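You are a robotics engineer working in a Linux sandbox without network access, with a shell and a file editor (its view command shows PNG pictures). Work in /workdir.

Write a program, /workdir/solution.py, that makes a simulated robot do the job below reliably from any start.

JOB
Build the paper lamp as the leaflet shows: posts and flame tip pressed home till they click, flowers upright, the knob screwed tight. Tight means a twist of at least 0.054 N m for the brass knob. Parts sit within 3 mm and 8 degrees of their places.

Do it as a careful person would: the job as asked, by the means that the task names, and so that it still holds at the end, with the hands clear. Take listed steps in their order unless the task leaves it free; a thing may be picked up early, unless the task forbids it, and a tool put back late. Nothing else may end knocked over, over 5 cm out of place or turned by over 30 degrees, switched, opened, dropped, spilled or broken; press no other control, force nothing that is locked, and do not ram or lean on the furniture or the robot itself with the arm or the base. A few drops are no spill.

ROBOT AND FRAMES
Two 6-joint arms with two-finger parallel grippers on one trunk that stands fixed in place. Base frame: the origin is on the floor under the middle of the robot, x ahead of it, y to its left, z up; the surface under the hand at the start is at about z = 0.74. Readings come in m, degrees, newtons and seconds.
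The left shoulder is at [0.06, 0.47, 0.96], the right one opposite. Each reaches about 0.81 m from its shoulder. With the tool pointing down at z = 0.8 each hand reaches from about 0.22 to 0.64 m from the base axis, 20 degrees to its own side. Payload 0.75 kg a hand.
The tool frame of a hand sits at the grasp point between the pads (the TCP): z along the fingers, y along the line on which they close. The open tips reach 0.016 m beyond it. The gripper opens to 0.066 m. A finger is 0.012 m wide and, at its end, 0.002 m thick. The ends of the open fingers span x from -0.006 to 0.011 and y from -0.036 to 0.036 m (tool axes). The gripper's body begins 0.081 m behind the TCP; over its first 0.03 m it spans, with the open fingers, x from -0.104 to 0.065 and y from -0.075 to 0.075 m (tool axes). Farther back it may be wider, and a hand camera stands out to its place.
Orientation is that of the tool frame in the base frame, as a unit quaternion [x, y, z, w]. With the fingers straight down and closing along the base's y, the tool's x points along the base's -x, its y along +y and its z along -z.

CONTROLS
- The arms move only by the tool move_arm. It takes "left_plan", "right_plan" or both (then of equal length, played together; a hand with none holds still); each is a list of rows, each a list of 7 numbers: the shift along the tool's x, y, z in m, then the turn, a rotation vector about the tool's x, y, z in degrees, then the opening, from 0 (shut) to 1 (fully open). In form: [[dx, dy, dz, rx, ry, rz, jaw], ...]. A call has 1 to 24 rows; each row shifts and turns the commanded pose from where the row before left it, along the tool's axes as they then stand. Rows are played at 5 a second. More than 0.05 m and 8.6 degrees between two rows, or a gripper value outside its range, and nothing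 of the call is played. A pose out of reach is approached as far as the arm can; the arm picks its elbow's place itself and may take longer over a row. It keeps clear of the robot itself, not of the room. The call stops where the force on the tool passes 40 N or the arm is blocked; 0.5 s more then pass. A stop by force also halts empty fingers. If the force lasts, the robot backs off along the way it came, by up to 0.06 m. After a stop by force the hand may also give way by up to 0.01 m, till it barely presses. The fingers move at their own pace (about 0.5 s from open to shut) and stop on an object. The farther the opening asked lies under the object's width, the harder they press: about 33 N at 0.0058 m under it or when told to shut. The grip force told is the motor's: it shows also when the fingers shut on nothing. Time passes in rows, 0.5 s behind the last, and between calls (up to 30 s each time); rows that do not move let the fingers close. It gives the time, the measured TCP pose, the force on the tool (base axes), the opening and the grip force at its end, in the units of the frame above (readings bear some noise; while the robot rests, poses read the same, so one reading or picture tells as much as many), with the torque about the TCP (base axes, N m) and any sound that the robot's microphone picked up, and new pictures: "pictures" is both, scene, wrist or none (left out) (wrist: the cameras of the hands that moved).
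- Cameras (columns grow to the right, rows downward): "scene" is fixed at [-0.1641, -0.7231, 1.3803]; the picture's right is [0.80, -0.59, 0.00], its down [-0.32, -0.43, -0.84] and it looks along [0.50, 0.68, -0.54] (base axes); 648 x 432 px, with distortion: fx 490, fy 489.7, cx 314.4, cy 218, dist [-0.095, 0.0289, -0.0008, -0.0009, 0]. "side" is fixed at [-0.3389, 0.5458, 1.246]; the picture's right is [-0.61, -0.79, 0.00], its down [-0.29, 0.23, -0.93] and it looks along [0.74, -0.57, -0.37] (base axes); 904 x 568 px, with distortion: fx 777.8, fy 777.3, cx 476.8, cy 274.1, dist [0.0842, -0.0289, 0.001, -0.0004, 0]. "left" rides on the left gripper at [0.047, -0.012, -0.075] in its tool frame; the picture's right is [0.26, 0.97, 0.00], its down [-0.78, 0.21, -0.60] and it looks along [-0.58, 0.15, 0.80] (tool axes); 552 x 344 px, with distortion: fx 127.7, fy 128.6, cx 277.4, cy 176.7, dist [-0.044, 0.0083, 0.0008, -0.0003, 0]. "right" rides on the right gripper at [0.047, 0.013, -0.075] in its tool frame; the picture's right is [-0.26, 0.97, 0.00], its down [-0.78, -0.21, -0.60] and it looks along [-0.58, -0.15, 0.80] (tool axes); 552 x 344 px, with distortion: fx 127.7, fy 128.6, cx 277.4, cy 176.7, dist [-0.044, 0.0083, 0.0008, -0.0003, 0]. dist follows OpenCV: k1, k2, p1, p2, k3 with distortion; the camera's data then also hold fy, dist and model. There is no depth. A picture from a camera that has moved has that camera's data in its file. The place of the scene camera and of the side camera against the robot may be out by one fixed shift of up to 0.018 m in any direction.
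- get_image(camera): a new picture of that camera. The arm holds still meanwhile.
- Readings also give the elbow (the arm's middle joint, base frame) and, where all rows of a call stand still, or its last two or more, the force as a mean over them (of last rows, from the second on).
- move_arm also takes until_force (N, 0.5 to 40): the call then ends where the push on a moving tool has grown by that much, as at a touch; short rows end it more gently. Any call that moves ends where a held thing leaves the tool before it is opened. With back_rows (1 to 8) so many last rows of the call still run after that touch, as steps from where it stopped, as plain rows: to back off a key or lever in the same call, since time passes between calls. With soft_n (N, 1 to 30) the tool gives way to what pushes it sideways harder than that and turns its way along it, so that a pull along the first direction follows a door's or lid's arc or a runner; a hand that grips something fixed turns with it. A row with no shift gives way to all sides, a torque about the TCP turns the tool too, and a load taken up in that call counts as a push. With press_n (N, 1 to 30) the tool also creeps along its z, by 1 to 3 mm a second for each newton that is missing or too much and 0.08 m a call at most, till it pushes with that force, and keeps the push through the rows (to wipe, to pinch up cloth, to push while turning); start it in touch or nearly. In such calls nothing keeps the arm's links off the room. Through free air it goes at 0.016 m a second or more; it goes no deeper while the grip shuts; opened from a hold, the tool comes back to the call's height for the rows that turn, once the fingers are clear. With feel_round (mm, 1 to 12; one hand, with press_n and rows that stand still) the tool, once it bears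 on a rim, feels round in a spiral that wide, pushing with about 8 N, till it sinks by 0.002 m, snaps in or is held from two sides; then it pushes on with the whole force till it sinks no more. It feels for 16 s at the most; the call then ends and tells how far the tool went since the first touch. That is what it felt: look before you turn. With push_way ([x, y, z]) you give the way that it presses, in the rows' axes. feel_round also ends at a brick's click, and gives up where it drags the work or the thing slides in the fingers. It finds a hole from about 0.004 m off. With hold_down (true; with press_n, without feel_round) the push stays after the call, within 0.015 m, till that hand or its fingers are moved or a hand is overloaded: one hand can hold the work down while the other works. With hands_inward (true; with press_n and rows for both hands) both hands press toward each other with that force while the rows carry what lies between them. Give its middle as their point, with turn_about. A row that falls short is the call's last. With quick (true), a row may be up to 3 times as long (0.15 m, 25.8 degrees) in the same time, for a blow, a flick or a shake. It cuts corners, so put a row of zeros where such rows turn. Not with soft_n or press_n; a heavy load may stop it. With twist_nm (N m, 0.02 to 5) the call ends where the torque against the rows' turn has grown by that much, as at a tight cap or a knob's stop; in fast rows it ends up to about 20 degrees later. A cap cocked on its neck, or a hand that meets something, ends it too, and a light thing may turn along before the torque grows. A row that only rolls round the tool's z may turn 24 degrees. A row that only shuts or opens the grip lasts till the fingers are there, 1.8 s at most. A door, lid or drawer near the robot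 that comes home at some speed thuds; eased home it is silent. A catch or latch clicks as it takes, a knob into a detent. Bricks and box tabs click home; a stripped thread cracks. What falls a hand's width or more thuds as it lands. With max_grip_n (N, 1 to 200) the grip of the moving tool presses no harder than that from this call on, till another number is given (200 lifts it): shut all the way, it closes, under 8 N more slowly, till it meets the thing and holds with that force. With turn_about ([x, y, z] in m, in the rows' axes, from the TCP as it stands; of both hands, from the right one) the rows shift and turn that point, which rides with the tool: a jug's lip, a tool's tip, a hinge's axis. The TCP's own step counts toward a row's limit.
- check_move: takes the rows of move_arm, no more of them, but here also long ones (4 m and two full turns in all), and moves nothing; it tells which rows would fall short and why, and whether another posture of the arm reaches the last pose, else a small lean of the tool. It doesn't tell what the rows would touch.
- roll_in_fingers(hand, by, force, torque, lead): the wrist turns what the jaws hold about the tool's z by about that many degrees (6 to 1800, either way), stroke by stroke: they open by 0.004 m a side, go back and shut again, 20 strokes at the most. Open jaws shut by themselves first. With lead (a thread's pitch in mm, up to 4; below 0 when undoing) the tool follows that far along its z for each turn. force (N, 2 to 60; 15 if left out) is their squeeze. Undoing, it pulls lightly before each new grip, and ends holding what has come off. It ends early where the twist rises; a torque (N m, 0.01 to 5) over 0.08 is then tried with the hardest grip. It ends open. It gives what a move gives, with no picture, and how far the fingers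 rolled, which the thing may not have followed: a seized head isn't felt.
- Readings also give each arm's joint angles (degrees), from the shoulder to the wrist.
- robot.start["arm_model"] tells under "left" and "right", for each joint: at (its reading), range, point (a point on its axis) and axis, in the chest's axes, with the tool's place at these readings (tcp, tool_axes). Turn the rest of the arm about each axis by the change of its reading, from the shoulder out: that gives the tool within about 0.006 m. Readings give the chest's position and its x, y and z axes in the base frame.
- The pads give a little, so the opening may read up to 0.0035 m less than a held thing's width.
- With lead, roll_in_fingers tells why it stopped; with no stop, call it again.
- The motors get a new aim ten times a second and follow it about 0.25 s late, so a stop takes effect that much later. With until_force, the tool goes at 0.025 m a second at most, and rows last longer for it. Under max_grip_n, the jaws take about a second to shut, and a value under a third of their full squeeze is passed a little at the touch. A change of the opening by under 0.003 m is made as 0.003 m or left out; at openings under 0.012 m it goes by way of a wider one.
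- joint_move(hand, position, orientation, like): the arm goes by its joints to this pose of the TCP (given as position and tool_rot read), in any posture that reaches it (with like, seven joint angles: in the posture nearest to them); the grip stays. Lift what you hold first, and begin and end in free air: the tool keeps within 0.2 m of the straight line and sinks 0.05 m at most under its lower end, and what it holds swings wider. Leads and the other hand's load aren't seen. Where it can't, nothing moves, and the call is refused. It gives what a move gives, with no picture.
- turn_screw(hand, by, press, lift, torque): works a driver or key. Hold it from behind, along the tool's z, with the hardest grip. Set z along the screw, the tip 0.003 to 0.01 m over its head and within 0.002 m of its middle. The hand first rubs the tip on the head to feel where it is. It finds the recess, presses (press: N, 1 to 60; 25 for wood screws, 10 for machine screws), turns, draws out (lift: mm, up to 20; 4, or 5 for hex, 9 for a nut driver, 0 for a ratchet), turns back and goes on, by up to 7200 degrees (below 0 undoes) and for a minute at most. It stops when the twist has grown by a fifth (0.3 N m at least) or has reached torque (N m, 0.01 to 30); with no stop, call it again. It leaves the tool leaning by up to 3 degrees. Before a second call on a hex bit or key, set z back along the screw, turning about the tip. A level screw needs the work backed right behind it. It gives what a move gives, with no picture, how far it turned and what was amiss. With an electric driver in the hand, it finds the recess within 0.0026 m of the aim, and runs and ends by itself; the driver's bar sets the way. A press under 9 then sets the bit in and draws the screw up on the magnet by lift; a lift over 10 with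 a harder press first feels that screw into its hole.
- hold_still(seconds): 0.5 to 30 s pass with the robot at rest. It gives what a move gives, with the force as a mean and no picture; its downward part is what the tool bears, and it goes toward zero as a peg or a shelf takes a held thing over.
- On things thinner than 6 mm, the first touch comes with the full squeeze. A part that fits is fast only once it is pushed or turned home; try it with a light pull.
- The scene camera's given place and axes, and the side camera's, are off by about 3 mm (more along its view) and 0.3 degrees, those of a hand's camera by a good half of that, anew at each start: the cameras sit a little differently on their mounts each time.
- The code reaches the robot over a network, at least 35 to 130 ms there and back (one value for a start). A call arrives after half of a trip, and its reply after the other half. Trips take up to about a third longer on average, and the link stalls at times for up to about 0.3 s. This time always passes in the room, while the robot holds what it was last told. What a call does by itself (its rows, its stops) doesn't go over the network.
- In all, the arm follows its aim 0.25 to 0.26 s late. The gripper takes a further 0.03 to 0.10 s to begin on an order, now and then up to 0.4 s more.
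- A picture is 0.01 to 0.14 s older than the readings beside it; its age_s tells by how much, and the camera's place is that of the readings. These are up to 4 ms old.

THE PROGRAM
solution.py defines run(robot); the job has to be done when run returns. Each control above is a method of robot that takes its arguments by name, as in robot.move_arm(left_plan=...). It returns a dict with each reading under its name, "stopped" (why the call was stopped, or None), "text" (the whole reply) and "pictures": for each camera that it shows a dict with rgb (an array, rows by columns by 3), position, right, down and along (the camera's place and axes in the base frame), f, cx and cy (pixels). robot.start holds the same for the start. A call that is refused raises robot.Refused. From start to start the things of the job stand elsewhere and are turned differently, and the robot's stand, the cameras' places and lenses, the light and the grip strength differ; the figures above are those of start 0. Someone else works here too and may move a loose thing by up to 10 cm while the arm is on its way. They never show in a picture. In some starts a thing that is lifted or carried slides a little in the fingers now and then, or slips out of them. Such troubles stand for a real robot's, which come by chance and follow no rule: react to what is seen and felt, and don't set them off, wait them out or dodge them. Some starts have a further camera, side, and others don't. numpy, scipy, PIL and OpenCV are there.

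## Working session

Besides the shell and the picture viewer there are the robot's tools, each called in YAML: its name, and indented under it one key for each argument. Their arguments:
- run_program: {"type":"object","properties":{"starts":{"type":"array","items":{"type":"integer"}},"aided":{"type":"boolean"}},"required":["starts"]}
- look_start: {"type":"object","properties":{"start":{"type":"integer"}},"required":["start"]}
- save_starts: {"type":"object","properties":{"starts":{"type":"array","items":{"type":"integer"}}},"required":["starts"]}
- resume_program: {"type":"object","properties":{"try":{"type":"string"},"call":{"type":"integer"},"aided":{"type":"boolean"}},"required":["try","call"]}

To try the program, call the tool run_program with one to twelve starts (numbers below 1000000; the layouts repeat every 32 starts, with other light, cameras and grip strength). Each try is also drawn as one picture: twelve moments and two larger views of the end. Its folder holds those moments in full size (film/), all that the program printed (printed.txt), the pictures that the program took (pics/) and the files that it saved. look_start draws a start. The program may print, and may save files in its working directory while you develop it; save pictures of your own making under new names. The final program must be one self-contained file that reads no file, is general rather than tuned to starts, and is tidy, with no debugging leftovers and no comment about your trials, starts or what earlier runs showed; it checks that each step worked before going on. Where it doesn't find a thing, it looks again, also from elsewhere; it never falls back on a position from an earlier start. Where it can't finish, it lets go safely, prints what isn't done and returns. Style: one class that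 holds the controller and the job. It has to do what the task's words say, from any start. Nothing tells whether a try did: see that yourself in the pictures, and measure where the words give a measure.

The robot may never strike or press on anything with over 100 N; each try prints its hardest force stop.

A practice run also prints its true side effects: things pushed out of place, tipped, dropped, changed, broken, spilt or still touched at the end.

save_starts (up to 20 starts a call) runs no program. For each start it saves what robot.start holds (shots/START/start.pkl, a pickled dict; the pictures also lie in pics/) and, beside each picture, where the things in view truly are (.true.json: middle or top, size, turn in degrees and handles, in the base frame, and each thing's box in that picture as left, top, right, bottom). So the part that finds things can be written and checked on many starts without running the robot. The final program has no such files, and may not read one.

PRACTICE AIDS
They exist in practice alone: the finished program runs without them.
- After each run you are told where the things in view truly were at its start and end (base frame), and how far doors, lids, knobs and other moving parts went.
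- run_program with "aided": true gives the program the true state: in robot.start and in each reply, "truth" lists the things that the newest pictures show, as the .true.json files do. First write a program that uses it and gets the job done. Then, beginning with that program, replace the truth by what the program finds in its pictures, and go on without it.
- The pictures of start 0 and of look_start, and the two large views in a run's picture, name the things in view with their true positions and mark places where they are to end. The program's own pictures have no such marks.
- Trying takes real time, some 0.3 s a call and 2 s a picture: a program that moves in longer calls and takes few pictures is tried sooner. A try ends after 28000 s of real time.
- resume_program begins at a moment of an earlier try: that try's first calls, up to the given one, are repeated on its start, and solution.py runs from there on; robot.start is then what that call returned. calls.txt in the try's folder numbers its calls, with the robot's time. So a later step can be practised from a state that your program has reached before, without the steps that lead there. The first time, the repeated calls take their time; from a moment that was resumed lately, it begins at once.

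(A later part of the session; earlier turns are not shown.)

```bash
cd /workdir && sed -n 255,292p src/82_insert.py; cat rng.sh lg.sh; grep -n "SAVED\|TROUBLE\|sites\|route\|rake " runs/031_start9/log.txt | cut -c1-220
```

```text
            self.start_thread(arm)
            seat = shifted(seat, Z * way.rest)
        self.adopt(thing, seat)
        self.let_go(arm)
        self.move_lamp(self.lamp[0].pose)

    def press_on_top(self, thing):
        """Pushes a post or the flame home from its top, where the fingers cannot slide."""
        way = PRESSING[kind_of(thing)]
        stance = self.best(self.stances(thing, way, thing.pose, 0.01), thing)
        arm, seat = stance.arm, thing.seat
        self.make_room(arm)
        self.take(thing, stance, leeway((0.0005, 0.0005, 0.0007), 1.2, 0.5), thing.pose[:3, 3])
        self.press(arm, self.over(arm, seat @ stance.spin, 0), 4, 0.012)
        self.let_go(arm)
        self.move_lamp(self.lamp[0].pose)

    def drag_lamp(self, goal):
        """Slides the base over the mat by the candle in its ring."""
        base, candle, flame = self.lamp
        way, move = HANDLING["candle"], np.append(goal - base.pose[:2, 3], 0)
        ends = [(stance, self.solve(stance.arm, shifted(candle.pose @ stance.spin @ stance.grasp @ pose(-Z * 0.04), move)))
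                for stance in self.stances(candle, way, candle.pose, 0.01)]
        stance = self.best([stance for stance, q in ends if q is not None and self.comfort(q) > 5
                            and self.clearance(stance.arm, [q], way.opening, self.lamp, alone=True)[0] > 0.01], candle)
        arm = stance.arm
        self.make_room(arm)
        self.take(candle, stance)
        seat, start, arm.planned = candle.seat @ stance.spin, shifted(self.tool(arm), -base.pose[:3, 3] * [1, 1, 0]), arm.grip
        self.lamp, flame.pose = [base], None
        try:
            for _ in range(16):
                move, before = np.append(goal - base.pose[:2, 3], 0), candle.pose[:3, 3]
                if norm(self.offset(arm, seat)) > 0.005:
                    self.rise(arm, 0.012)
                    self.enter(arm, seat)
                    self.glide(arm, self.over(arm, seat, -0.001), 0.003, push=-Z * 1.0)
                elif norm(move) < 0.005:
#!/bin/bash
# rng.sh RUN FROM TO [grep -v pattern]
awk -v a=$2 -v b=$3 '{ if (match($0,/#[0-9]+/)) { n=substr($0,RSTART+1,RLENGTH-1)+0; if (n>=a && n<=b) print } }' runs/$1*/log.txt | grep -v "${4:-zzzz}" | cut -c9-190 | sed 's/  */ /g'
#!/bin/bash
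# lg.sh RUN [grep -v pattern] [n]
grep -v " look \|${2:-zzzz}" runs/$1*/log.txt | cut -c9-220 | sed 's/  */ /g' | head -${3:-100}
19:[  53.0 #38]    route candle 0.98 left left 30.0 30.0
42:[  87.6 #68] SAVED 02 68
46:[  94.4 #74]    rake [-120.00    0.00    0.00] left 0.34
67:[ 147.6 #113]    rake [-120.00    0.00    0.00] left 0.35
88:[ 203.2 #155]    rake [-120.00    0.00    0.00] left 0.35
109:[ 257.2 #196]    TROUBLE the flame is out of reach
110:[ 257.2 #196]    rake [-115.91   31.06    0.00] left 0.6
131:[ 309.5 #238]    rake [-115.91   31.06    0.00] left 0.47
152:[ 365.9 #281]    rake [-120.00    0.00    0.00] left 0.35
173:[ 418.7 #321]    TROUBLE the flame is out of reach
174:[ 418.7 #321]    rake [-115.91   31.06    0.00] left 0.66
195:[ 474.8 #364]    rake [-120.00    0.00    0.00] left 0.31
216:[ 530.0 #405]    rake [-77.27  20.71   0.00] left 0.31
237:[ 581.2 #448]    TROUBLE the flame is out of reach
238:[ 581.2 #448]    rake [-80.00   0.00   0.00] left -0.47
259:[ 627.9 #487]    rake [-80.00   0.00   0.00] left -0.45
284:[ 695.2 #539]    route flame 1.07 left left 50.0 50.0
305:[ 728.7 #568] SAVED 03 568
306:[ 728.7 #568]    sites [ 58.73  42.19  60.06  61.06  27.64  32.42  17.79   7.07   8.44   7.59]
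331:[ 759.3 #600]    route post 1 0.56 right right 55.0 55.0
366:[ 807.1 #639] SAVED 04 639
367:[ 807.1 #639]    route post 2 1.89 right left 60.0 55.0
412:[ 890.2 #701] SAVED 05 701
413:[ 890.2 #701]    route post 3 0.98 right right 55.0 55.0
460:[ 947.7 #751] SAVED 06 751
461:[ 947.7 #751]    route post 4 2.56 right left 60.0 55.0
512:[1035.4 #820] SAVED 07 820
513:[1035.4 #820]    route pane 1 0.69 left left 33.0 33.0
579:[1103.1 #884] SAVED 08 884
580:[1103.1 #884]    route pane 2 2.54 left left 60.0 60.0
754:[1284.0 #1048]    TROUBLE the pane does not find its grooves
840:[1375.0 #1128]    TROUBLE the pane 2 does not sit in its place
841:[1375.0 #1128]    TROUBLE the pane 2 is out of reach
842:[1375.0 #1128]    TROUBLE the pane 2 is out of reach
843:[1375.0 #1128]    TROUBLE the pane 2 is out of reach
844:[1375.0 #1128]    TROUBLE the pane 2 is out of reach
```

```bash
cd /workdir && cat src/10_head.py src/50_parts.py src/57_holds.py src/60_arm.py
```

```text
"""Builds the paper lamp of the leaflet with two soft-jointed arms.

The hand cameras find their true poses on the grid of the craft board, which
calibrates the arms. Parts are found by fitting edge models to the pictures.
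The right arm assembles; the left arm feeds it and watches the insertions.
"""
import contextlib
import functools
import itertools
from types import SimpleNamespace as Record

import cv2
import numpy as np
from scipy.spatial import ConvexHull
from scipy.spatial.distance import cdist
from scipy.spatial.transform import Rotation

rad, deg, norm = np.radians, np.degrees, np.linalg.norm
X, Y, Z = np.eye(3)

# The arms (m, rad, N m / rad).
SHOULDER = {"left": np.array([0.06, 0.47, 0.96]), "right": np.array([0.06, -0.47, 0.96])}
MIRROR = {"left": -1.0, "right": 1.0}
UPPER_ARM, FOREARM, HAND = 0.30585, 0.3, 0.1997
ELBOW_BEND = np.arctan2(0.05955, 0.3)
JOINT_LOW = rad([-170, -100, 22, -170, -100, -170])
JOINT_HIGH = rad([170, 68, 170, 170, 120, 170])
STIFFNESS = np.array([43.0, 265.0, 227.0, 78.0, 37.0, 10.4])
LINK_WEIGHTS = 9.81 * np.array([0.8, 0.85, 0.9])
SAG = rad([0.0, -0.138, -0.108, -0.556, -0.357, 0.0])
DEAD_BAND = rad([0.146, 0.177, 0.43, 0.176, 0.207, 0.184])
BAND_GROWTH = rad([0.0, 0.086, 0.0, 0.1, 0.04, 0.0])
FULL_OPENING = 0.066
PADS = np.array([0.004, 0.0, 0.011])  # where the fingers bear on a part, in the tool frame
MODEL_SCATTER = np.diag(np.r_[[0.0006] * 3, rad([0.15] * 3)] ** 2)

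# A finger, from its inner tip's plane outward: two convex bodies and its outline as the hand camera sees it.
FINGER_BODIES = [1e-3 * np.array(corners) for corners in (
    [(x, y, 16) for x in (-0.6, 9.3) for y in (0, 1.6)]
    + [(20.4, 21, -35), (23, 5, -40), (-23.7, 6.3, -50), (-20, 6, -59), (-22, 25, -59), (24, 25, -59)],
    [(x, y, z) for x, z in ((22, -42), (28.5, -47.5), (31, -54), (20, -82), (-20, -82), (-20, -58)) for y in (5.5, 26)])]
FINGER_OUTLINE = 1e-3 * np.array([[(-2.4, 0.5, 10.7), (-22.5, 6.0, -46.7)], [(2, 0, 16), (7, 0, 16)],
                                  [(9.6, 2.2, 14.5), (14.3, 10.3, -7)]])

# The board's frame has the base frame's axes and heights; its origin is under the lamp base's place on the mat.
DESK_Z, MAT_Z, GRID = 0.74, 0.748, 0.02
MAT_MIDDLE, MAT_HALF = np.array([-0.035, 0.0]), np.array([0.12, 0.44])
DESK_EDGE = -0.19
BLOOM = 0.3  # how far, in pixels, bright areas may spread over their edges
SURVEY = {"right": [(-0.07, -0.1), (-0.06, -0.3), (-0.03, -0.4), (-0.02, -0.15), (-0.1, 0.0)],
          "left": [(-0.1, 0.15), (-0.1, 0.33), (0.0, 0.36), (-0.1, 0.2), (-0.1, 0.03)]}


# The parts. Each has its origin in the middle of its underside and z up.

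def turned(profile, warm=True):
    """A shape turned from a (radius, height) profile."""
    solids = [cylinder(2 * min(a[0], b[0]) + abs(a[0] - b[0]) * 0.5 - 2e-4, (a[1], b[1]))
              for a, b in zip(profile, profile[1:]) if b[1] > a[1]]
    return make_shape(solids, [], profile, 0.0015, warm)


CORNERS = [(0.05 * i, 0.05 * j) for i in (-1, 1) for j in (-1, 1)]
BASE_TOP, SOCKET_DEPTH, POST_TOP, GROOVE = 0.022, 0.013, 0.145, 0.0024
BASE = make_shape([prism(0.1316, (0, 0.0218)), cylinder(0.0492, (0, 0.0284))],
                  [prism(0.0169, (BASE_TOP - SOCKET_DEPTH, 0.03), at) for at in CORNERS]
                  + [cylinder(0.0395, (0.0218, 0.03))],
                  [(0.03, 0.022), (0.0248, 0.022), (0.0248, 0.0285), (0.0195, 0.0285), (0.0195, 0.022), (0, 0.022)])
POST = make_shape([prism(0.016, (0, POST_TOP)), cylinder(0.0078, (0, 0.154))],
                  [box(*pair, (0.0123, 0.146)) for side in ((0.0046, 0.009), (-0.009, -0.0046))
                   for pair in ((side, (-GROOVE, GROOVE)), ((-GROOVE, GROOVE), side))],
                  [(0.004, POST_TOP), (0.004, 0.154), (0.003, 0.155), (0, 0.155)])
PANE = make_shape([box((-0.045, 0.045), (-0.002, 0.002), (0, 0.13))],
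                  [box((-0.0351, 0.0351), face, (0.007, 0.123)) for face in ((-0.003, -0.0019), (0.0019, 0.003))])
PANE_CORNERS = np.array([-0.045 * X, 0.045 * X])
LID = make_shape([prism(0.128, (0, 0.01)), cylinder(0.0058, (0, 0.02))],
                 [prism(0.0098, (-0.001, 0.011), at) for at in CORNERS]
                 + [prism(0.033, (-0.001, 0.011), 0.49 * np.array(at)) for at in CORNERS],
                 [(0.003, 0.01), (0.003, 0.02), (0, 0.02)])
CANDLE = turned([(0, 0), (0.019, 0), (0.019, 0.0414), (0.0034, 0.0414), (0.0034, 0.049), (0, 0.049)], warm=False)
FLAME = turned([(0, 0), (0.008, 0), (0.008, 0.0095), (0.0089, 0.015), (0.006, 0.025), (0.0005, 0.035), (0, 0.035)])
KNOB = turned([(0, 0), (0.0086, 0), (0.0086, 0.012), (0.0138, 0.012), (0.0138, 0.0208), (0, 0.0208)])

# The board with its rack and rails, the room round it, and a hand as it blocks a view.
RACK = box((-0.04, 0.07), (0.11, 0.305), (MAT_Z, 0.776))
SLOTS = [pose([0.015, 0.135 + 0.048 * k, 0.75]) for k in range(4)]
BEDS = [pose([-0.125 + 0.048 * k, -0.1122, 0.766], turn(X * np.pi / 2)) for k in range(4)]
BOARD = make_shape([RACK] + [box((-0.15, 0.045), (y - 0.005, y + 0.005), (MAT_Z, 0.758)) for y in (-0.23, -0.15)])
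ROOM = Record(solids=[box((DESK_EDGE, 0.6), (-0.9, 0.9), (0.6, DESK_Z)),
                      box(*np.c_[MAT_MIDDLE - MAT_HALF, MAT_MIDDLE + MAT_HALF], (0.6, MAT_Z)),
                      box((0.1, 0.6), (-0.9, 0.9), (0.6, 0.78)), box((0.17, 0.6), (-0.9, 0.9), (0.6, 0.9)),
                      box((0.12, 0.6), (-0.5, 0), (0.6, 0.86)), box((0.15, 0.6), (-0.5, 0), (0.6, 1.01)),
                      box((DESK_EDGE, 0.6), (0.47, 0.9), (0.6, 0.87)), box((DESK_EDGE, 0.6), (-0.9, -0.56), (0.6, 0.8)),
                      box((-0.12, 0.6), (-0.9, -0.68), (0.97, 1.3)), box((0.25, 0.6), (-0.9, 0.9), (0.6, 2))])
TRUNK = Record(solids=[box((-0.5, 0.178), (-0.62, 0.62), (0, 0.836))])
PEDESTAL = Record(solids=[cylinder(0.31, (-0.3, -0.11)), cylinder(0.22, (-0.3, 0.04))])


def hand_shape(opening):
    blocks = [box((-0.02, 0.025), (-0.075, 0.075), (-0.1, -0.075)), box((-0.105, 0.068), (-0.024, 0.024), (-0.14, -0.068)),
              prism(0.075, (-0.5, -0.1))]
    for depth, side in itertools.product(np.arange(0.008, 0.095, 0.008), (-1, 1)):
        size = min(depth, 0.07)
        across = sorted(side * (opening / 2 + np.array([0.0, 0.002 + 0.35 * size])))
        blocks.append(box((-0.001 - 0.33 * size, 0.01 + 0.3 * size), across, (0.016 - depth, 0.024 - depth)))
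    return Record(solids=blocks, holes=[], low=np.array([-0.105, -0.075, -0.5]), high=np.array([0.068, 0.075, 0.016]))


def finger_edges(opening):
    """The outline of both fingers, as a shape without a body."""
    lines = np.vstack([(FINGER_OUTLINE + Y * opening / 2) * [1, side, 1] for side in (-1, 1)])
    counts = np.ceil(norm(lines[:, 1] - lines[:, 0], axis=1) / 0.002).astype(int)
    return Record(points=np.vstack([np.linspace(*line, n) for line, n in zip(lines, counts)]),
                  tangents=np.repeat(unit(lines[:, 1] - lines[:, 0]), counts, 0), flanks=np.zeros((0, 4)),
                  solids=[], holes=[], low=np.zeros(3), high=np.zeros(3), warm=False)


def board_likeness(view, shifts):
    """How well warm wood and grey mat in a view match the board's plan, for each shift of the camera."""
    points = np.array([(x, y, MAT_Z) for x in np.arange(-0.18, 0.1, 0.01) for y in np.arange(-0.455, 0.46, 0.014)])
    warm = (np.abs(points[:, :2] - MAT_MIDDLE) > MAT_HALF).any(1)
    points[warm, 2] = DESK_Z
    for block in (*BOARD.solids, prism(0.132, (0, MAT_Z + BASE_TOP))):
        on = ((points[:, :2] > block.low[:2]) & (points[:, :2] < block.high[:2])).all(1)
        points[on, 2], warm[on] = block.high[2], True
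    pixels = project(view, points - np.asarray(shifts)[:, None])
    colour = sample(view.soft, pixels)
    weight = in_sight(view, pixels) * (colour.mean(-1) > 60) + 1e-6
    warmth = np.log(colour[..., 0] / colour[..., 2])
    a, b = (c - (c * weight).sum(1, keepdims=True) / weight.sum(1, keepdims=True) for c in (warmth, warm + 0 * warmth))
    return (a * b * weight).sum(1) / np.sqrt((a * a * weight).sum(1) * len(points) + 1e-9)


# How each part is handled. A hold is a tool pose in the part's frame, listed with how much it is disliked.

def hold(point, tilt, depth):
    """The fingers lean by tilt degrees toward the part's x and reach past the point by depth."""
    return tool_pose(point, 0, tilt) @ pose([-0.004, 0, depth - 0.016])


def handling(width, play, count, holds, lift=0.03, **seating):
    """A way to hold a part: its width there, the room for each open finger, how many turns of it are alike."""
    spins = [pose((0, 0, 0), turn(Z * 2 * np.pi * k / count)) for k in range(count)]
    return Record(width=width, opening=width + 2 * play, spins=spins, holds=holds, lift=lift, **seating)


# A part meets the rim of its seat at one height over its place, is inside at another, and is let go by a third.
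HANDLING = {
    "candle": handling(0.038, 0.009, 18, [(abs(t - 35) / 30, hold((0, 0, 0.027), t, 0.009)) for t in (0, 15, 30, 45, 60)],
                       rim=0.0065, inside=0.0035, rest=0.0, free=0.0, lean=4, lead=0.0012),
    "flame": handling(0.017, 0.0045, 24,
                      [(abs(abs(t) - 52) / 25 + 0.5 * (t < 0) + (depth < 0.003), hold((0, 0, 0.012), t, depth))
                       for depth, tilts in ((0.0045, (35, 50, 65, 78, 95, 120)), (0.0022, (60, 90)))
                       for t in (*tilts, *np.negative(tilts))],
                      rim=0.0085, inside=0.0072, rest=0.006, free=0.0),
    "post": handling(0.016, 0.006, 4, [(abs(t - 55) / 20, hold((0, 0, 0.07), t, 0.005)) for t in (45, 55, 65, 75, 90)],
                     rim=SOCKET_DEPTH, inside=SOCKET_DEPTH - 0.003, rest=0.003, free=0.0, lean=6, lead=0.0017, shown=0.06),
    "pane": handling(0.004, 0.007, 2,
                     [(abs(t - 25) / 20, hold((-0.015, 0, 0.118), t, 0.005)) for t in (22, 33, 45, 60)], 0.04,
                     rim=0.132, free=0.025, shown=0.142),
    "lid": handling(0.016, 0.005, 4, [(abs(t - 15) / 20, hold((-0.022, 0, 0.0065), t, 0.0046 - t / 25000)) for t in (0, 15, 30, 45)],
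                    rim=0.01, inside=0.007, rest=0.0, free=0.0, lean=0, lead=0.0),
    "knob": handling(0.028, 0.007, 18, [(abs(t) / 30 + 0.5 * (t < 0), hold((0, 0, 0.016), t, 0.007))
                                        for t in (0, 20, 35, 50, 65, 85, -20, -35, -50, -65, -85)],
                     rim=0.01, inside=0.0083, rest=0.007, free=0.0, lean=0, lead=0.0006)}
PRESSING = {
    "post": handling(0.008, 0.009, 4, [(t / 30, hold((0, 0, POST_TOP + 0.0045 + t / 13000), t, 0)) for t in range(0, 76, 15)]),
    "flame": handling(0.014, 0.006, 18, [(t / 30, hold((0, 0, 0.024), t, 0.003)) for t in range(0, 76, 15)])}
PASSING = {
    "post": handling(0.016, 0.006, 4, [(0, hold((0, 0, 0.12), 60, 0.005)), (0.5, hold((0, 0, 0.12), 80, 0.005))]),
    "pane": handling(0.004, 0.007, 2, [(0, hold((-0.031, 0, 0.123), 60, 0.005)), (1, hold((-0.039, 0, 0.11), 80, 0.005))], 0.04)}
ENDWISE = {"flame": handling(0.035, 0.005, 36, [(1, pose(Z * 0.0175, turn(X * rad(a))) @ hold((0, 0, 0), 0, 0.004))
                                                for a in (-90, 90)])}
SEATS = {"candle": [pose(Z * BASE_TOP)],
         "flame": [pose(Z * (BASE_TOP + 0.0418))],
         "post": [pose([*CORNERS[k], BASE_TOP - SOCKET_DEPTH]) for k in (0, 3, 2, 1)],
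         "pane": [pose((0, 0, 0), turn(Z * rad(a))) @ pose([0, 0.05, BASE_TOP]) for a in (0, 270, 180, 90)],
         "lid": [pose(Z * 0.154)],
         "knob": [pose(Z * 0.164)]}
PITCH, TIGHT, SCREWING_GRIP = 0.001, 0.054, 14.0
FINISHED = make_shape([prism(0.132, (0, 0.165)), cylinder(0.006, (0, 0.174))])


class Stuck(Exception):
    """A step cannot be done from here."""


class Unreachable(Stuck):
    """The robot would not play a move; nothing of it was sent."""


class LampBuilder:
    """The controller of both arms and the job. All poses are in the board's frame."""

    def __init__(self, robot):
        self.robot, self.reply, self.random = robot, robot.start, np.random.default_rng(0)
        self.left, self.right = self.arms = [self.make_arm(side) for side in ("left", "right")]
        self.take_readings(robot.start)
        for arm in self.arms:
            self.lose_command(arm)
        self.board, self.things, self.lamp, self.twists = make_thing("board", BOARD, np.eye(4)), [], [], []

    def other(self, arm):
        return self.left if arm is self.right else self.right

    # Calibration: from the motors' readings to the true poses of the camera and the fingers.

    def make_arm(self, side):
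        start = self.robot.start
        read = pose(start[side + "_position"], Rotation.from_quat(start[side + "_tool_rot"]).as_matrix())
        mount = inverse(read) @ make_view(start["pictures"][side]).pose
        spread = np.r_[rad([1.5, 1, 1, 3, 2, 1]), [0.003] * 3, rad([0.5] * 3), 0.03, 0.03, 0.005]
        return Record(side=side, mount=mount, eye=mount.copy(), errors=np.zeros(15), covariance=np.diag(spread ** 2),
                      anchor=None, grey=np.full(3, 128.0), masks={}, jaw=1.0, held=None, grip=None,
                      way=HANDLING["candle"])

    @staticmethod
    def model_camera(arm, q):
        tool = chain(arm.side, q + arm.errors[:6])[0]
        return shifted(tool @ pose(arm.errors[6:9], turn(arm.errors[9:12])) @ arm.mount, arm.errors[12:])

    def model_slope(self, arm, q):
        """How the camera moves with each error: joint offsets, the tool's offset, the robot's place."""
        tool, camera = chain(arm.side, q + arm.errors[:6])[0], self.model_camera(arm, q)
        axes, lever = tool[:3, :3], camera[:3, 3] - arm.errors[12:] - tool[:3, 3]
        slope = np.zeros((6, 15))
        slope[:, :6] = jacobian(arm.side, q + arm.errors[:6], tool[:3, 3] + lever)
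        slope[:3, 6:9], slope[:3, 9:12], slope[3:, 9:12] = axes, np.cross(axes.T, lever).T, axes
        slope[:3, 12:] = np.eye(3)
        return slope

    def camera_at(self, arm, q):
        """The model's camera pose, corrected by the last sighting as far as that was near."""
        camera = self.model_camera(arm, q)
        if arm.anchor is None:
            return camera
        return twisted(camera, arm.anchor[1] * np.exp(-(norm(q - arm.anchor[0]) / 0.5) ** 2))

    def tool(self, arm, q=None):
        return self.camera_at(arm, arm.q if q is None else q) @ inverse(arm.eye)

    def solve(self, arm, tool):
        """The joint readings at which the fingers truly have this pose, or None."""
        ideal = tool @ arm.eye @ inverse(pose(arm.errors[6:9], turn(arm.errors[9:12])) @ arm.mount)
        ideal = shifted(ideal, -arm.errors[12:])
        for _ in range(2):
            q = joints_for(arm.side, ideal)
            if q is None:
                return None
            q = q - arm.errors[:6]
            if not ((q > JOINT_LOW) & (q < JOINT_HIGH)).all():
                return None
            if arm.anchor is None or norm(q - arm.anchor[0]) > 1:
                break
            ideal = twisted(ideal, twist_between(self.tool(arm, q), tool))
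        return q

    def learn(self, arm, fit):
        """Adds a true camera pose to the arm's calibration."""
        q, noise = arm.q.copy(), np.linalg.inv(fit.information + np.eye(6))
        slope, miss = self.model_slope(arm, q), twist_between(self.model_camera(arm, q), fit.pose)
        gain = arm.covariance @ slope.T @ np.linalg.inv(slope @ arm.covariance @ slope.T + MODEL_SCATTER + noise)
        arm.errors = arm.errors + gain @ miss
        arm.covariance = arm.covariance - gain @ slope @ arm.covariance + np.eye(15) * 4e-9
        miss = twist_between(self.model_camera(arm, q), fit.pose)
        arm.anchor = (q, MODEL_SCATTER @ np.linalg.solve(MODEL_SCATTER + noise, miss))

    def listen(self, reply):
        """Puts a click in a reply down to the part in the hand."""
        if any(line.startswith("heard") and ("snap" in line or "click" in line) for line in reply["text"].splitlines()):
            for arm in self.arms:
                if arm.held is not None and self.gap_round(arm.held, arm.held.pose, self.lamp) < 0.005:
                    arm.held.clicked = True
        return reply

    def take_readings(self, reply):
        self.reply = reply
        for arm in self.arms:
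            read = pose(reply[arm.side + "_position"], Rotation.from_quat(reply[arm.side + "_tool_rot"]).as_matrix())
            arm.q = joints_near(arm.side, rad(np.delete(reply[arm.side + "_joint angles"], 2)), read, (1e4, 1e3))
            arm.width, arm.squeeze = reply[arm.side + "_width"], reply[arm.side + "_finger_force"]
            self.carry_along(arm)
        self.listen(reply)

    def carry_along(self, arm):
        if arm.held is not None:
            arm.held.pose = self.tool(arm) @ arm.grip

    # Motion: joint paths with the friction's dead band added, sent as rows.

    @staticmethod
    def lose_command(arm):
        """The robot has set the commanded pose itself: it lies somewhere near the readings."""
        arm.aim = arm.q + dead_band(arm.side, arm.q)[0]
        slope = jacobian(arm.side, arm.q, SHOULDER[arm.side])
        arm.doubt = slope @ slope.T * rad(1.0) ** 2 + np.eye(6) * 1e-5

    @staticmethod
    def track_command(arm, way, moved):
        """Corrects the commanded pose as it is kept here, from where a free move came to rest."""
        middle, half = dead_band(arm.side, arm.q)
        miss = arm.q + middle + way * moved * half - arm.aim
        slope = np.linalg.pinv(jacobian(arm.side, arm.q, SHOULDER[arm.side]))
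        at_tool = np.linalg.pinv(jacobian(arm.side, arm.q))
        noise = at_tool @ MODEL_SCATTER @ at_tool.T + np.diag(np.where(moved, rad(0.06), 3 * half) ** 2)
        arm.doubt = arm.doubt + np.diag([3e-8] * 3 + [1e-7] * 3)
        if miss @ np.linalg.solve(slope @ arm.doubt @ slope.T + noise, miss) > 40:
            arm.doubt = arm.doubt + np.diag([4e-6] * 3 + [2e-5] * 3)
        gain = arm.doubt @ slope.T @ np.linalg.inv(slope @ arm.doubt @ slope.T + noise)
        arm.aim, arm.doubt = arm.aim + slope @ gain @ miss, arm.doubt - gain @ slope @ arm.doubt

    def send(self, arm, aims, opening=None, **options):
        """Plays commanded joint angles, at least a row for each."""
        arm.jaw = arm.jaw if opening is None else float(np.clip(opening / FULL_OPENING, 0, 1))
        rows, last, path = [], chain(arm.side, arm.aim)[0], []
        for begin, end in zip([arm.aim, *aims], aims):
            rates = np.array([jacobian(arm.side, q) @ (end - begin) for q in np.linspace(begin, end, 4)])
            count = int(max(norm(rates[:, :3], axis=1).max() / 0.044, deg(norm(rates[:, 3:], axis=1).max()) / 7.6)) + 1
            for q in np.linspace(begin, end, count + 1)[1:]:
                here = chain(arm.side, q)[0]
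                step, last = twist_between(np.eye(4), inverse(last) @ here), here
                rows.append([*map(float, step[:3]), *map(float, deg(step[3:])), arm.jaw])
                path.append(q)
        for first in range(0, len(rows), 24):
            plan = {arm.side + "_plan": rows[first:first + 24]}
            if len(rows) > 5 and "fall short" in self.robot.check_move(**plan)["text"]:
                raise Unreachable("the %s arm would fall short" % arm.side)
            self.take_readings(self.robot.move_arm(**plan, **options))
            arm.aim = path[first:first + 24][-1]
            if self.reply["stopped"] or "out of reach" in self.reply["text"]:
                self.lose_command(arm)
                raise Stuck("the %s arm stopped: %s" % (arm.side, self.reply["stopped"] or "out of reach"))
            if self.emptied(arm):
                raise Stuck("the %s has slipped out of the fingers" % arm.held.name)

    @staticmethod
    def emptied(arm):
        return arm.held is not None and arm.width < 0.4 * arm.gauge

    def follow(self, arm, path, opening=None, push=None, free=True, **options):
        """Moves through joint readings, leading each joint by its friction; push adds a force (N) at the TCP."""
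        aims, last, way, travel = [], arm.q, np.zeros(6), np.zeros(6)
        for q in path:
            moving = np.abs(q - last) > rad(0.05)
            travel = np.where(moving, np.where(np.sign(q - last) == way, travel, 0) + np.abs(q - last), travel)
            way, last = np.where(moving, np.sign(q - last), way), np.where(moving, q, last)
            middle, half = dead_band(arm.side, q)
            aims.append(q + middle + way * half)
            if push is not None:
                torque = jacobian(arm.side, q)[:3].T @ push
                aims[-1] += torque / STIFFNESS + (way == 0) * np.clip(torque / STIFFNESS, -half, half)
        self.send(arm, aims, opening, **options)
        if free and push is None:
            self.track_command(arm, way, travel > rad(0.3))

    def creep(self, arm, tools, free=True):
        """Follows near tool poses closely: each joint first backs up, so that its friction lies on a known side."""
        path = self.through(arm, tools)
        way, (middle, half) = np.where(path[-1] < path[0], -1, 1), dead_band(arm.side, path[0])
        self.send(arm, [path[0] + middle - way * (half + rad(0.25))] * 3 + [q + middle + way * half for q in path])
        if free:
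            self.track_command(arm, way, np.full(6, True))

    def through(self, arm, tools):
        path = [self.solve(arm, tool) for tool in tools]
        if any(q is None for q in path):
            raise Stuck("a pose is out of reach")
        return path

    def line(self, arm, goal, step=0.02):
        """Joint readings along the straight line to a tool pose."""
        start = self.tool(arm)
        twist = twist_between(start, goal)
        count = int(max(norm(twist[:3]), norm(twist[3:]) * 0.2) / step) + 1
        return self.through(arm, [twisted(start, twist * k / count) for k in range(1, count + 1)])

    def glide(self, arm, goal, step=0.02, **options):
        self.follow(arm, self.line(arm, goal, step), **options)

    def settle(self, arm, goal, tolerance=0.001, tries=4, point=(0, 0, 0)):
        """Moves until the readings put a point of the tool frame within the tolerance of its goal."""
        for _ in range(tries):
            if norm(apply(self.tool(arm), point) - apply(goal, point)) < tolerance:
                return
            self.glide(arm, goal)

    def set_opening(self, arm, opening, **options):
        self.send(arm, [arm.aim], opening, **options)

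    # Keeping clear of things.

    def spheres(self, arm, q, opening, loaded=True):
        tool, origins = self.tool(arm, q), chain(arm.side, q + arm.errors[:6])[2] + arm.errors[12:]
        local = hand_spheres(round(opening, 3))
        if loaded and arm.held is not None:
            points = arm.held.shape.skin
            local = np.vstack([local, np.c_[apply(arm.grip, points), np.zeros(len(points))]])
        forearm = np.c_[np.linspace(origins[2], origins[3], 7), np.full(7, 0.04)]
        return np.vstack([np.c_[apply(tool, local[:, :3]), local[:, 3]], forearm])

    def clearance(self, arm, path, opening=None, ignore=(), alone=False, beside=None):
        """For each joint reading of a path, the gap between the arm with its load and all else (the other arm: beside)."""
        opening = max(arm.width, arm.jaw * FULL_OPENING) if opening is None else opening
        loaded = not any(arm.held is skipped for skipped in ignore)
        balls = np.array([self.spheres(arm, q, opening, loaded) for q in path])
        own = balls[..., :3] - arm.errors[12:]
        upper = np.array([chain(arm.side, q)[2][2] for q in path])[:, None] - SHOULDER[arm.side]
        along = np.clip(((own - SHOULDER[arm.side]) * upper).sum(-1) / UPPER_ARM ** 2, 0, 1)
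        gaps = norm(own - SHOULDER[arm.side] - along[..., None] * upper, axis=-1) - 0.06
        gaps[:, -7:] = 1
        gaps = np.minimum.reduce([gaps, distance(ROOM, balls[..., :3]), distance(TRUNK, own),
                                  distance(PEDESTAL, own - SHOULDER[arm.side])])
        for thing in (self.board, *self.things):
            if thing.pose is not None and not any(thing is skipped for skipped in (arm.held, *ignore)):
                gaps = np.minimum(gaps, distance(thing.shape, apply(inverse(thing.pose), balls[..., :3])))
        if not alone:
            other = self.other(arm)
            theirs = self.spheres(other, other.q if beside is None else beside, other.width)
            apart = cdist(balls[..., :3].reshape(-1, 3), theirs[:, :3]) - theirs[:, 3]
            gaps = np.minimum(gaps, apart.min(1).reshape(gaps.shape))
        return (gaps - balls[..., 3]).min(1)

    @staticmethod
    def comfort(q):
        """How far, in degrees, a posture is from a straight elbow, a straight wrist and the joints' ends."""
        return deg(min(q[2] - rad(25), q[4] - rad(12), rad(158) - q[2], *(JOINT_HIGH - q), *(q - JOINT_LOW)[[0, 1, 3, 5]]))

    def travel(self, arm, goal, margin=0.02):
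        """Goes to joint readings by the shortest found way that keeps clear of things."""
        ends = np.array([self.tool(arm, q)[:3, 3] for q in (arm.q, goal)])
        end_gaps = self.clearance(arm, [arm.q, goal])

        def passable(begin, end):
            path = np.linspace(begin, end, int(np.abs(end - begin) @ [0.6, 0.6, 0.5, 0.2, 0.25, 0.15] / 0.025) + 2)
            away = cdist([self.tool(arm, q)[:3, 3] for q in path], ends)
            need = np.minimum(margin, (np.minimum(0.7 * end_gaps, end_gaps - 0.002) + 0.15 * away).min(1))
            return all((self.clearance(arm, path[k::3]) > need[k::3]).all() for k in range(min(3, len(path))))

        def routes():
            """Ways through postures that are tried out from both ends, mostly backward and upward."""
            if passable(arm.q, goal):
                yield [arm.q, goal]
            trees = [[[arm.q]], [[goal]]]
            for attempt in range(400):
                mine, theirs = trees[attempt % 2], trees[1 - attempt % 2]
                route = mine[self.random.integers(len(mine)) if self.random.random() < attempt / 60 else 0]
                back, up = self.random.uniform(0.2, 1, 2) * [0.06, 0.15] * min(1.3, 0.4 + attempt / 15)
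                via = self.solve(arm, shifted(self.tool(arm, route[-1]) @ pose(-Z * back), Z * up))
                if via is None or self.comfort(via) < 3 or (attempt > 10 and self.random.random() < 0.5):
                    via = route[-1] + (theirs[0][0] - route[-1]) * self.random.uniform(0, attempt / 400, 6)
                    via += self.random.normal(size=6) * min(attempt, 40) * 0.005 - np.array([0, 3, 1.5, 0, 0, 0]) * up
                if self.comfort(via) > 3 and passable(route[-1], via):
                    mine.append([*route, via])
                    for rest in sorted(theirs, key=lambda each: norm(each[-1] - via))[:3]:
                        if passable(via, rest[-1]):
                            yield (mine[-1] + rest[::-1])[::1 - 2 * (attempt % 2)]

        for stops in itertools.islice(routes(), 12):
            ease = goal + (stops[-2] - goal) * min(0.5, rad(2) / max(np.abs(stops[-2] - goal).max(), 1e-9))
            with contextlib.suppress(Unreachable):
                return self.follow(arm, [*stops[1:-1], ease, goal])
        raise Stuck("there is no free way for the %s arm" % arm.side)

    def park(self, arm):
        q = joints_for(arm.side, tool_pose([0.24, -0.42 * MIRROR[arm.side], 1.06]))
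        if np.abs(q - arm.q).max() > rad(5):
            self.travel(arm, q)
```

```bash
cd /workdir && ./rng.sh 031_start9 884 1130 " look \| lamp \|watcher" | cut -c1-140 | head -190
```

```text
#884] misfit pane 1 0.94 631 [ 0.14 -0.66 -0.52] [-0.40 0.10 0.34] [ 0.09 0.11 0.03 0.04 0.06 0.10]
#884] SAVED 08 884
#884] route pane 2 2.54 left left 60.0 60.0
#890] take pane 2 0.87 281 [-0.47 2.93 -0.07]
#893] gripped 0.003 22.8 [ 0.87 -1.67 0.43]
#895] grip 0.53 0.75 [ 0.02 -0.19 0.01]
#900] grip 0.79 0.79 [-0.27 0.99 -0.03]
#905] swing 0.9 448 [ 1.23 1.18 -0.13]
#905] grip 0.81 0.81 [-0.04 0.23 -0.03]
#909] swing 0.95 434 [-0.45 0.09 0.12]
#909] grip 0.84 0.84 [ 0.01 0.21 -0.03]
#911] near [ 0.17 0.38 -2.13] -0.0 [ 0.00 0.00 0.00]
#913] swing 0.95 421 [-0.16 -0.74 0.13]
#913] grip 0.86 0.86 [-0.02 -0.01 0.01]
#913] corners [ 0.10 1.25 -2.72]
#916] far [-0.60 -0.21 -4.82 -0.62 -0.66 -2.98] -0.0
#918] swing 0.87 395 [-0.09 2.49 -0.19]
#918] grip 0.82 0.82 [ 0.01 0.39 -0.11]
#918] corners [-0.85 1.06 -2.43 -0.88 0.02 -0.37]
#923] swing 0.85 369 [ 1.10 1.41 -0.04]
#923] grip 0.81 0.81 [-0.13 -0.46 -0.05]
#925] near [ 0.24 1.27 -1.06] -0.0517 [ 0.13 -0.11 0.00]
#930] swing 0.91 396 [-0.45 -1.91 -0.41]
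#930] grip 0.81 0.81 [ 0.01 0.04 -0.10]
#932] near [-0.42 2.51 -1.97] 0.41 [ 0.23 -0.51 0.00]
#934] swing 0.91 401 [ 0.27 0.13 -0.04]
#934] grip 0.86 0.86 [-0.02 -0.02 0.02]
#934] corners [-0.34 3.26 -1.65]
#939] swing 0.94 405 [-0.24 -0.69 -0.09]
#939] grip 0.82 0.82 [-0.01 0.06 0.00]
#944] swing 0.95 417 [-0.05 0.09 0.02]
#944] grip 0.8 0.8 [-0.02 -0.09 0.01]
#946] near [ 1.66 0.68 0.84] 0.0013 [ 0.54 -1.14 0.00]
#951] swing 0.92 415 [-0.17 0.06 0.17]
#951] grip 0.8 0.8 [-0.02 -0.07 0.05]
#953] near [ 3.54 -0.27 0.46] -0.47 [ 0.22 -1.20 0.00]
#958] swing 0.96 437 [ 0.72 0.18 -0.26]
#958] grip 0.81 0.81 [-0.04 -0.06 -0.02]
#960] near [ 1.43 1.37 0.97] 0.0851 [-0.66 -1.20 0.00]
#965] swing 0.94 417 [-0.74 0.38 0.24]
#965] grip 0.8 0.8 [ 0.01 0.03 0.05]
#967] near [ 1.15 1.63 1.52] 0.13 [-0.91 -1.20 0.00]
#972] swing 0.95 422 [-0.77 -0.15 0.51]
#972] grip 0.81 0.81 [-0.00 0.08 -0.04]
#974] near [ 1.13 -0.39 1.05] -0.41 [-1.07 -1.20 0.00]
#979] swing 0.91 404 [-2.22 -1.12 0.73]
#979] grip 0.79 0.79 [-0.00 -0.02 0.04]
#981] near [ 0.43 1.26 0.35] 0.69 [-1.20 -1.20 0.00]
#986] swing 0.91 399 [-0.71 0.94 0.44]
#986] grip 0.79 0.79 [-0.06 -0.17 0.03]
#988] near [ 0.34 0.29 1.07] -1.13 [-1.15 -1.20 0.00]
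#993] swing 0.89 386 [-2.74 -0.99 1.32]
#993] grip 0.78 0.78 [-0.01 0.09 -0.01]
#998] swing 0.9 399 [ 0.02 0.30 -0.06]
#998] grip 0.8 0.8 [-0.03 0.02 0.00]
#1000] near [-0.50 -0.03 1.07] -0.13 [-1.07 -1.20 0.00]
#1005] swing 0.97 446 [-0.01 0.37 0.17]
#1005] grip 0.82 0.82 [-0.05 0.06 -0.06]
#1007] near [ 0.51 1.32 0.73] 0.4 [-0.74 -1.20 0.00]
#1012] swing 0.91 384 [-2.59 -0.94 1.18]
#1012] grip 0.78 0.78 [-0.01 -0.12 0.04]
#1017] swing 0.95 409 [ 0.02 0.29 -0.05]
#1017] grip 0.82 0.82 [ 0.01 0.05 0.00]
#1019] near [ 0.37 -0.52 0.83] -0.8 [-0.71 -1.20 0.00]
#1024] swing 0.91 393 [-0.45 -0.74 0.02]
#1024] grip 0.79 0.79 [ 0.01 0.10 -0.06]
#1026] near [ 0.19 -0.17 -0.07] 0.22 [-0.64 -1.20 0.00]
#1031] swing 0.92 401 [-0.13 1.36 0.22]
#1031] grip 0.8 0.8 [-0.01 -0.07 0.04]
#1033] near [-0.38 -0.05 1.36] 0.78 [-0.52 -1.09 0.00]
#1038] swing 0.97 417 [-0.41 -0.03 0.26]
#1038] grip 0.81 0.81 [-0.04 -0.06 -0.01]
#1040] near [ 0.97 0.39 1.55] 0.27 [-0.23 -0.84 0.00]
#1045] swing 0.91 405 [-0.19 -0.07 0.08]
#1045] grip 0.78 0.78 [ 0.01 0.03 0.01]
#1047] near [ 1.01 -1.11 1.39] -1.01 [-0.34 -0.87 0.00]
#1048] TROUBLE the pane does not find its grooves
#1052] grip 0.81 0.81 [-0.05 0.61 -0.02]
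#1057] swing 0.96 480 [ 0.19 -0.58 0.12]
#1057] grip 0.82 0.82 [ 0.00 0.10 -0.04]
#1061] swing 0.98 468 [-0.05 0.23 0.02]
#1061] grip 0.85 0.85 [ 0.02 0.12 -0.02]
#1063] near [ 0.36 2.88 1.10] -0.0 [ 0.00 0.00 0.00]
#1068] swing 0.97 462 [-0.34 -0.21 0.16]
#1068] grip 0.84 0.84 [ 0.00 -0.08 0.03]
#1070] near [ 1.19 1.27 0.92] 0.0662 [ 0.07 -0.86 0.00]
#1075] swing 0.94 449 [-0.90 -0.08 0.30]
#1075] grip 0.84 0.84 [ 0.01 0.05 0.00]
#1077] near [ 0.85 0.08 0.83] 0.22 [-0.11 -1.20 0.00]
#1082] swing 0.96 453 [-0.16 0.09 0.17]
#1082] grip 0.83 0.83 [-0.02 -0.03 0.00]
#1084] near [ 0.54 -1.45 -1.90] -0.32 [-0.18 -1.16 0.00]
#1086] swing 0.97 439 [-0.03 0.23 0.04]
#1086] grip 0.82 0.82 [-0.04 -0.19 0.04]
#1086] corners [ 0.31 -0.75 -1.44]
#1089] far [ 1.07 -0.28 -1.08 1.03 0.30 1.31] -0.0
#1095] swing 0.99 458 [ 0.37 0.24 -0.15]
#1095] grip 0.84 0.84 [ 0.01 0.18 -0.04]
#1097] near [-0.47 -1.34 -4.66] -0.33 [-0.17 -0.82 0.00]
#1099] swing 0.97 425 [-1.13 -0.97 0.17]
#1099] grip 0.84 0.84 [-0.02 -0.22 0.07]
#1099] corners [-1.24 -0.66 -6.02]
#1102] far [-1.40 -0.17 -5.82 -1.42 -0.13 -3.92] -0.0
#1104] swing 0.96 444 [ 0.19 -0.06 0.13]
#1104] grip 0.8 0.8 [-0.02 0.12 -0.09]
#1104] corners [-1.91 0.87 -6.39 -1.93 0.10 -4.71]
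#1107] down [ -0.32 1.13 121.84] 120.0
#1108] down [ -1.05 0.33 102.28] 102.0
#1110] down [-0.37 1.75 67.86] 70.0
#1112] down [-0.44 -0.41 34.81] 35.0
#1113] down [ 0.29 -0.69 22.67] 21.0
#1122] misfit pane 2 0.88 481 [-3.25 -0.58 -0.41] [-0.00 -0.34 6.72] [ 0.30 0.09 0.08 0.06 0.06 0.17]
#1125] misfit pane 2 0.9 781 [-3.66 -0.70 -0.41] [ 0.00 -0.30 6.69] [ 0.15 0.07 0.05 0.05 0.04 0.08]
#1128] misfit pane 2 0.88 719 [-3.66 -0.67 -0.42] [ 0.09 -0.25 6.64] [ 0.14 0.05 0.04 0.04 0.04 0.08]
#1128] askew 0.88 [-3.66 -0.67 -0.42 0.09 -0.25 6.61]
#1128] TROUBLE the pane 2 does not sit in its place
#1128] TROUBLE the pane 2 is out of reach
#1128] TROUBLE the pane 2 is out of reach
#1128] TROUBLE the pane 2 is out of reach
#1128] TROUBLE the pane 2 is out of reach
#1128] GAVE UP the pane 2 is out of reach Traceback (most recent call last):
```

```bash
cd /workdir && ./rng.sh 031_start9 1096 1126 "zzz" | cut -c1-150; cat dev/show.py; ls runs/031_start9 | head -30; ls runs/031_start9/pics | tail -12
```

```text
#1097] near [-0.47 -1.34 -4.66] -0.33 [-0.17 -0.82 0.00]
#1098] look 308 left sure [ 0.09 0.20 -0.61 -0.07 0.10 0.20]
#1098] lamp 0.93 115 [-87.92 -34.19 747.99] 7.02 [ 0.37 0.63 0.93 0.99 0.93 0.76]
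#1099] look 309 right sure [ 0.06 -0.23 0.03 0.03 -0.06 -0.01]
#1099] watcher 0.61 790 [ 0.73 -2.55 -0.61]
#1099] swing 0.97 425 [-1.13 -0.97 0.17]
#1099] grip 0.84 0.84 [-0.02 -0.22 0.07]
#1099] corners [-1.24 -0.66 -6.02]
#1102] far [-1.40 -0.17 -5.82 -1.42 -0.13 -3.92] -0.0
#1103] look 310 left sure [ 0.20 0.20 -0.29 0.08 -0.00 0.02]
#1103] lamp 0.9 132 [-88.04 -34.78 748.07] 7.3 [ 0.36 0.59 0.94 0.99 0.90 0.73]
#1104] look 311 right sure [-0.01 -0.20 0.02 0.02 -0.06 0.01]
#1104] watcher 0.63 816 [ 1.00 -2.16 -0.53]
#1104] swing 0.96 444 [ 0.19 -0.06 0.13]
#1104] grip 0.8 0.8 [-0.02 0.12 -0.09]
#1104] corners [-1.91 0.87 -6.39 -1.93 0.10 -4.71]
#1107] down [ -0.32 1.13 121.84] 120.0
#1108] down [ -1.05 0.33 102.28] 102.0
#1110] down [-0.37 1.75 67.86] 70.0
#1112] down [-0.44 -0.41 34.81] 35.0
#1113] down [ 0.29 -0.69 22.67] 21.0
#1117] look 312 left sure [ 0.27 0.21 -0.02 0.01 -0.01 -0.05]
#1122] look 313 left sure [ 0.17 -0.00 -0.19 0.00 -0.06 -0.12]
#1122] lamp 0.48 930 [-86.54 -36.02 747.37] 6.07 [ 0.12 0.11 0.26 0.44 0.51 0.09]
#1122] lamp 0.67 1230 [-82.14 -30.78 748.01] -0.0241 [ 0.02 0.02 0.20 0.37 0.38 0.02]
#1122] lamp 0.74 1337 [-81.97 -30.82 747.33] -0.22 [ 0.14 0.12 0.18 0.35 0.37 0.10]
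#1122] misfit pane 2 0.88 481 [-3.25 -0.58 -0.41] [-0.00 -0.34 6.72] [ 0.30 0.09 0.08 0.06 0.06 0.17]
#1125] look 314 left sure [ 0.30 -0.35 0.14 -0.18 -0.03 -0.20]
#1125] lamp 0.71 1653 [-81.96 -30.88 747.48] -0.0826 [ 0.09 0.05 0.23 0.27 0.35 0.06]
#1125] misfit pane 2 0.9 781 [-3.66 -0.70 -0.41] [ 0.00 -0.30 6.69] [ 0.15 0.07 0.05 0.05 0.04 0.08]
# show.py run half scale cols n1 n2 ... : crops round the held part's origin (or TCP) with overlays
from dv import *
run=sys.argv[1]; h=int(sys.argv[2]); sc=float(sys.argv[3]); cols=int(sys.argv[4]); V=load(run); ims=[]
for a in sys.argv[5:]:
    v=V[int(a.rstrip('r'))]; held=[b for b in v.blockers if b.name==v.held]; lamp=[b for b in v.blockers if b.name in v.lamp]
    c=held[0].pose[:3,3] if held else v.tool[:3,3]
    ims.append(draw(v,[] if a.endswith('r') else [g for g in (held,lamp) if g],c if h else None,(h,int(h*0.8)),sc))
mont(ims,'/workdir/pics/a.png',cols,1)
calls.txt
film
film.png
log.txt
moves.pkl
pics
printed.txt
solution.py
state_02.pkl
state_03.pkl
state_04.pkl
state_05.pkl
state_06.pkl
state_07.pkl
state_08.pkl
views.pkl
986_left.json
986_left.png
987_right.json
987_right.png
990_left.json
990_left.png
991_right.json
991_right.png
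995_left.json
995_left.png
996_right.json
996_right.png
```

```bash
cd /workdir && grep " lamp \|watcher" runs/031_start9/log.txt | awk '{ if (match($0,/#[0-9]+/)) { n=substr($0,RSTART+1,RLENGTH-1)+0; if (n>=860 && n<=1105) print } }' | cut -c9-100 | sed 's/  */ /g' | awk 'NR<16 || NR%4<2' | head -70; cd dev && python3 show.py 031_start9 0 1.5 2 310 311 314 313
```

```text
#861] lamp 0.82 1039 [-82.00 -31.01 747.94] 0.0555 [ 0.16 0.10 0.83 0.53 0.59 0.15]
#862] watcher 0.76 913 [-0.70 -0.38 0.13]
#866] lamp 0.79 1065 [-81.68 -31.02 747.90] 0.17 [ 0.13 0.10 0.81 0.52 0.53 0.15]
#867] watcher 0.76 904 [-0.69 -0.26 0.10]
#884] lamp 0.74 2958 [-81.65 -31.23 747.67] -0.11 [ 0.05 0.05 0.27 0.26 0.25 0.06]
#900] lamp 0.9 203 [-81.37 -30.14 747.89] 0.35 [ 0.26 0.33 0.73 0.96 0.90 0.45]
#904] lamp 0.93 136 [-81.76 -30.00 747.98] 0.77 [ 0.39 0.55 0.97 0.99 0.91 0.74]
#905] watcher 0.77 1008 [-0.99 -0.63 0.55]
#908] lamp 0.96 116 [-82.12 -29.89 747.98] 1.15 [ 0.39 0.56 0.96 0.99 0.94 0.76]
#909] watcher 0.76 994 [-0.48 -0.97 0.56]
#912] lamp 0.9 159 [-82.38 -30.05 748.00] 1.51 [ 0.37 0.60 0.95 0.99 0.89 0.71]
#913] watcher 0.74 954 [ 0.13 -1.13 0.96]
#917] lamp 0.91 185 [-82.87 -30.28 748.01] 1.98 [ 0.35 0.57 0.95 0.99 0.84 0.70]
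#918] watcher 0.65 823 [-0.56 -1.68 -1.04]
#922] lamp 0.86 131 [-83.08 -30.27 748.00] 2.35 [ 0.37 0.56 0.96 0.99 0.92 0.74]
#923] watcher 0.64 825 [ 0.56 -1.51 -2.42]
#929] lamp 0.94 132 [-83.50 -30.68 748.04] 2.57 [ 0.39 0.54 0.95 0.99 0.92 0.75]
#934] watcher 0.68 871 [-0.02 -1.81 -0.82]
#938] lamp 0.84 147 [-83.90 -31.15 748.03] 3.04 [ 0.36 0.53 0.95 0.99 0.91 0.72]
#944] watcher 0.67 857 [-0.07 -2.03 -0.22]
#950] lamp 0.85 127 [-84.27 -31.53 748.04] 3.5 [ 0.38 0.56 0.96 0.99 0.93 0.74]
#958] watcher 0.66 850 [-0.00 -1.84 -0.37]
#964] lamp 0.85 129 [-84.59 -31.79 748.02] 3.92 [ 0.37 0.54 0.96 0.99 0.92 0.73]
#972] watcher 0.66 838 [ 0.34 -1.82 -0.68]
#978] lamp 0.93 114 [-84.86 -31.95 748.00] 4.27 [ 0.38 0.56 0.96 0.99 0.94 0.74]
#986] watcher 0.59 755 [-0.17 -2.14 -0.53]
#992] lamp 0.86 112 [-85.17 -32.31 748.02] 4.53 [ 0.38 0.58 0.95 0.99 0.94 0.74]
#998] watcher 0.58 748 [-0.44 -2.31 -0.02]
#1004] lamp 0.82 82 [-85.47 -32.29 748.01] 4.61 [ 0.40 0.53 0.95 0.99 0.96 0.78]
#1012] watcher 0.57 731 [ 0.08 -2.20 -0.01]
#1016] lamp 0.95 81 [-85.71 -32.54 748.02] 4.84 [ 0.40 0.53 0.95 0.99 0.96 0.78]
#1024] watcher 0.6 767 [ 0.27 -2.33 -0.11]
#1030] lamp 0.96 81 [-86.09 -32.71 748.02] 5.18 [ 0.40 0.54 0.95 0.99 0.96 0.78]
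#1038] watcher 0.6 771 [ 0.85 -2.45 -0.71]
#1044] lamp 0.95 74 [-86.29 -32.98 748.03] 5.37 [ 0.40 0.54 0.95 0.99 0.96 0.79]
#1056] lamp 0.9 81 [-86.53 -33.73 748.01] 5.8 [ 0.40 0.53 0.96 0.99 0.96 0.79]
#1057] watcher 0.63 844 [ 0.06 -1.85 -0.28]
#1067] lamp 0.92 67 [-87.02 -33.72 748.01] 6.0 [ 0.40 0.55 0.95 0.99 0.96 0.80]
#1068] watcher 0.63 838 [ 0.06 -1.99 -0.02]
#1081] lamp 0.99 70 [-87.25 -33.89 748.01] 6.27 [ 0.40 0.54 0.95 0.99 0.96 0.79]
#1082] watcher 0.62 828 [ 0.10 -2.12 -0.07]
#1094] lamp 0.79 61 [-87.40 -34.27 748.03] 6.67 [ 0.40 0.54 0.95 0.99 0.96 0.81]
#1095] watcher 0.6 799 [ 0.28 -2.06 -0.66]
#1103] lamp 0.9 132 [-88.04 -34.78 748.07] 7.3 [ 0.36 0.59 0.94 0.99 0.90 0.73]
#1104] watcher 0.63 816 [ 1.00 -2.16 -0.53]
```

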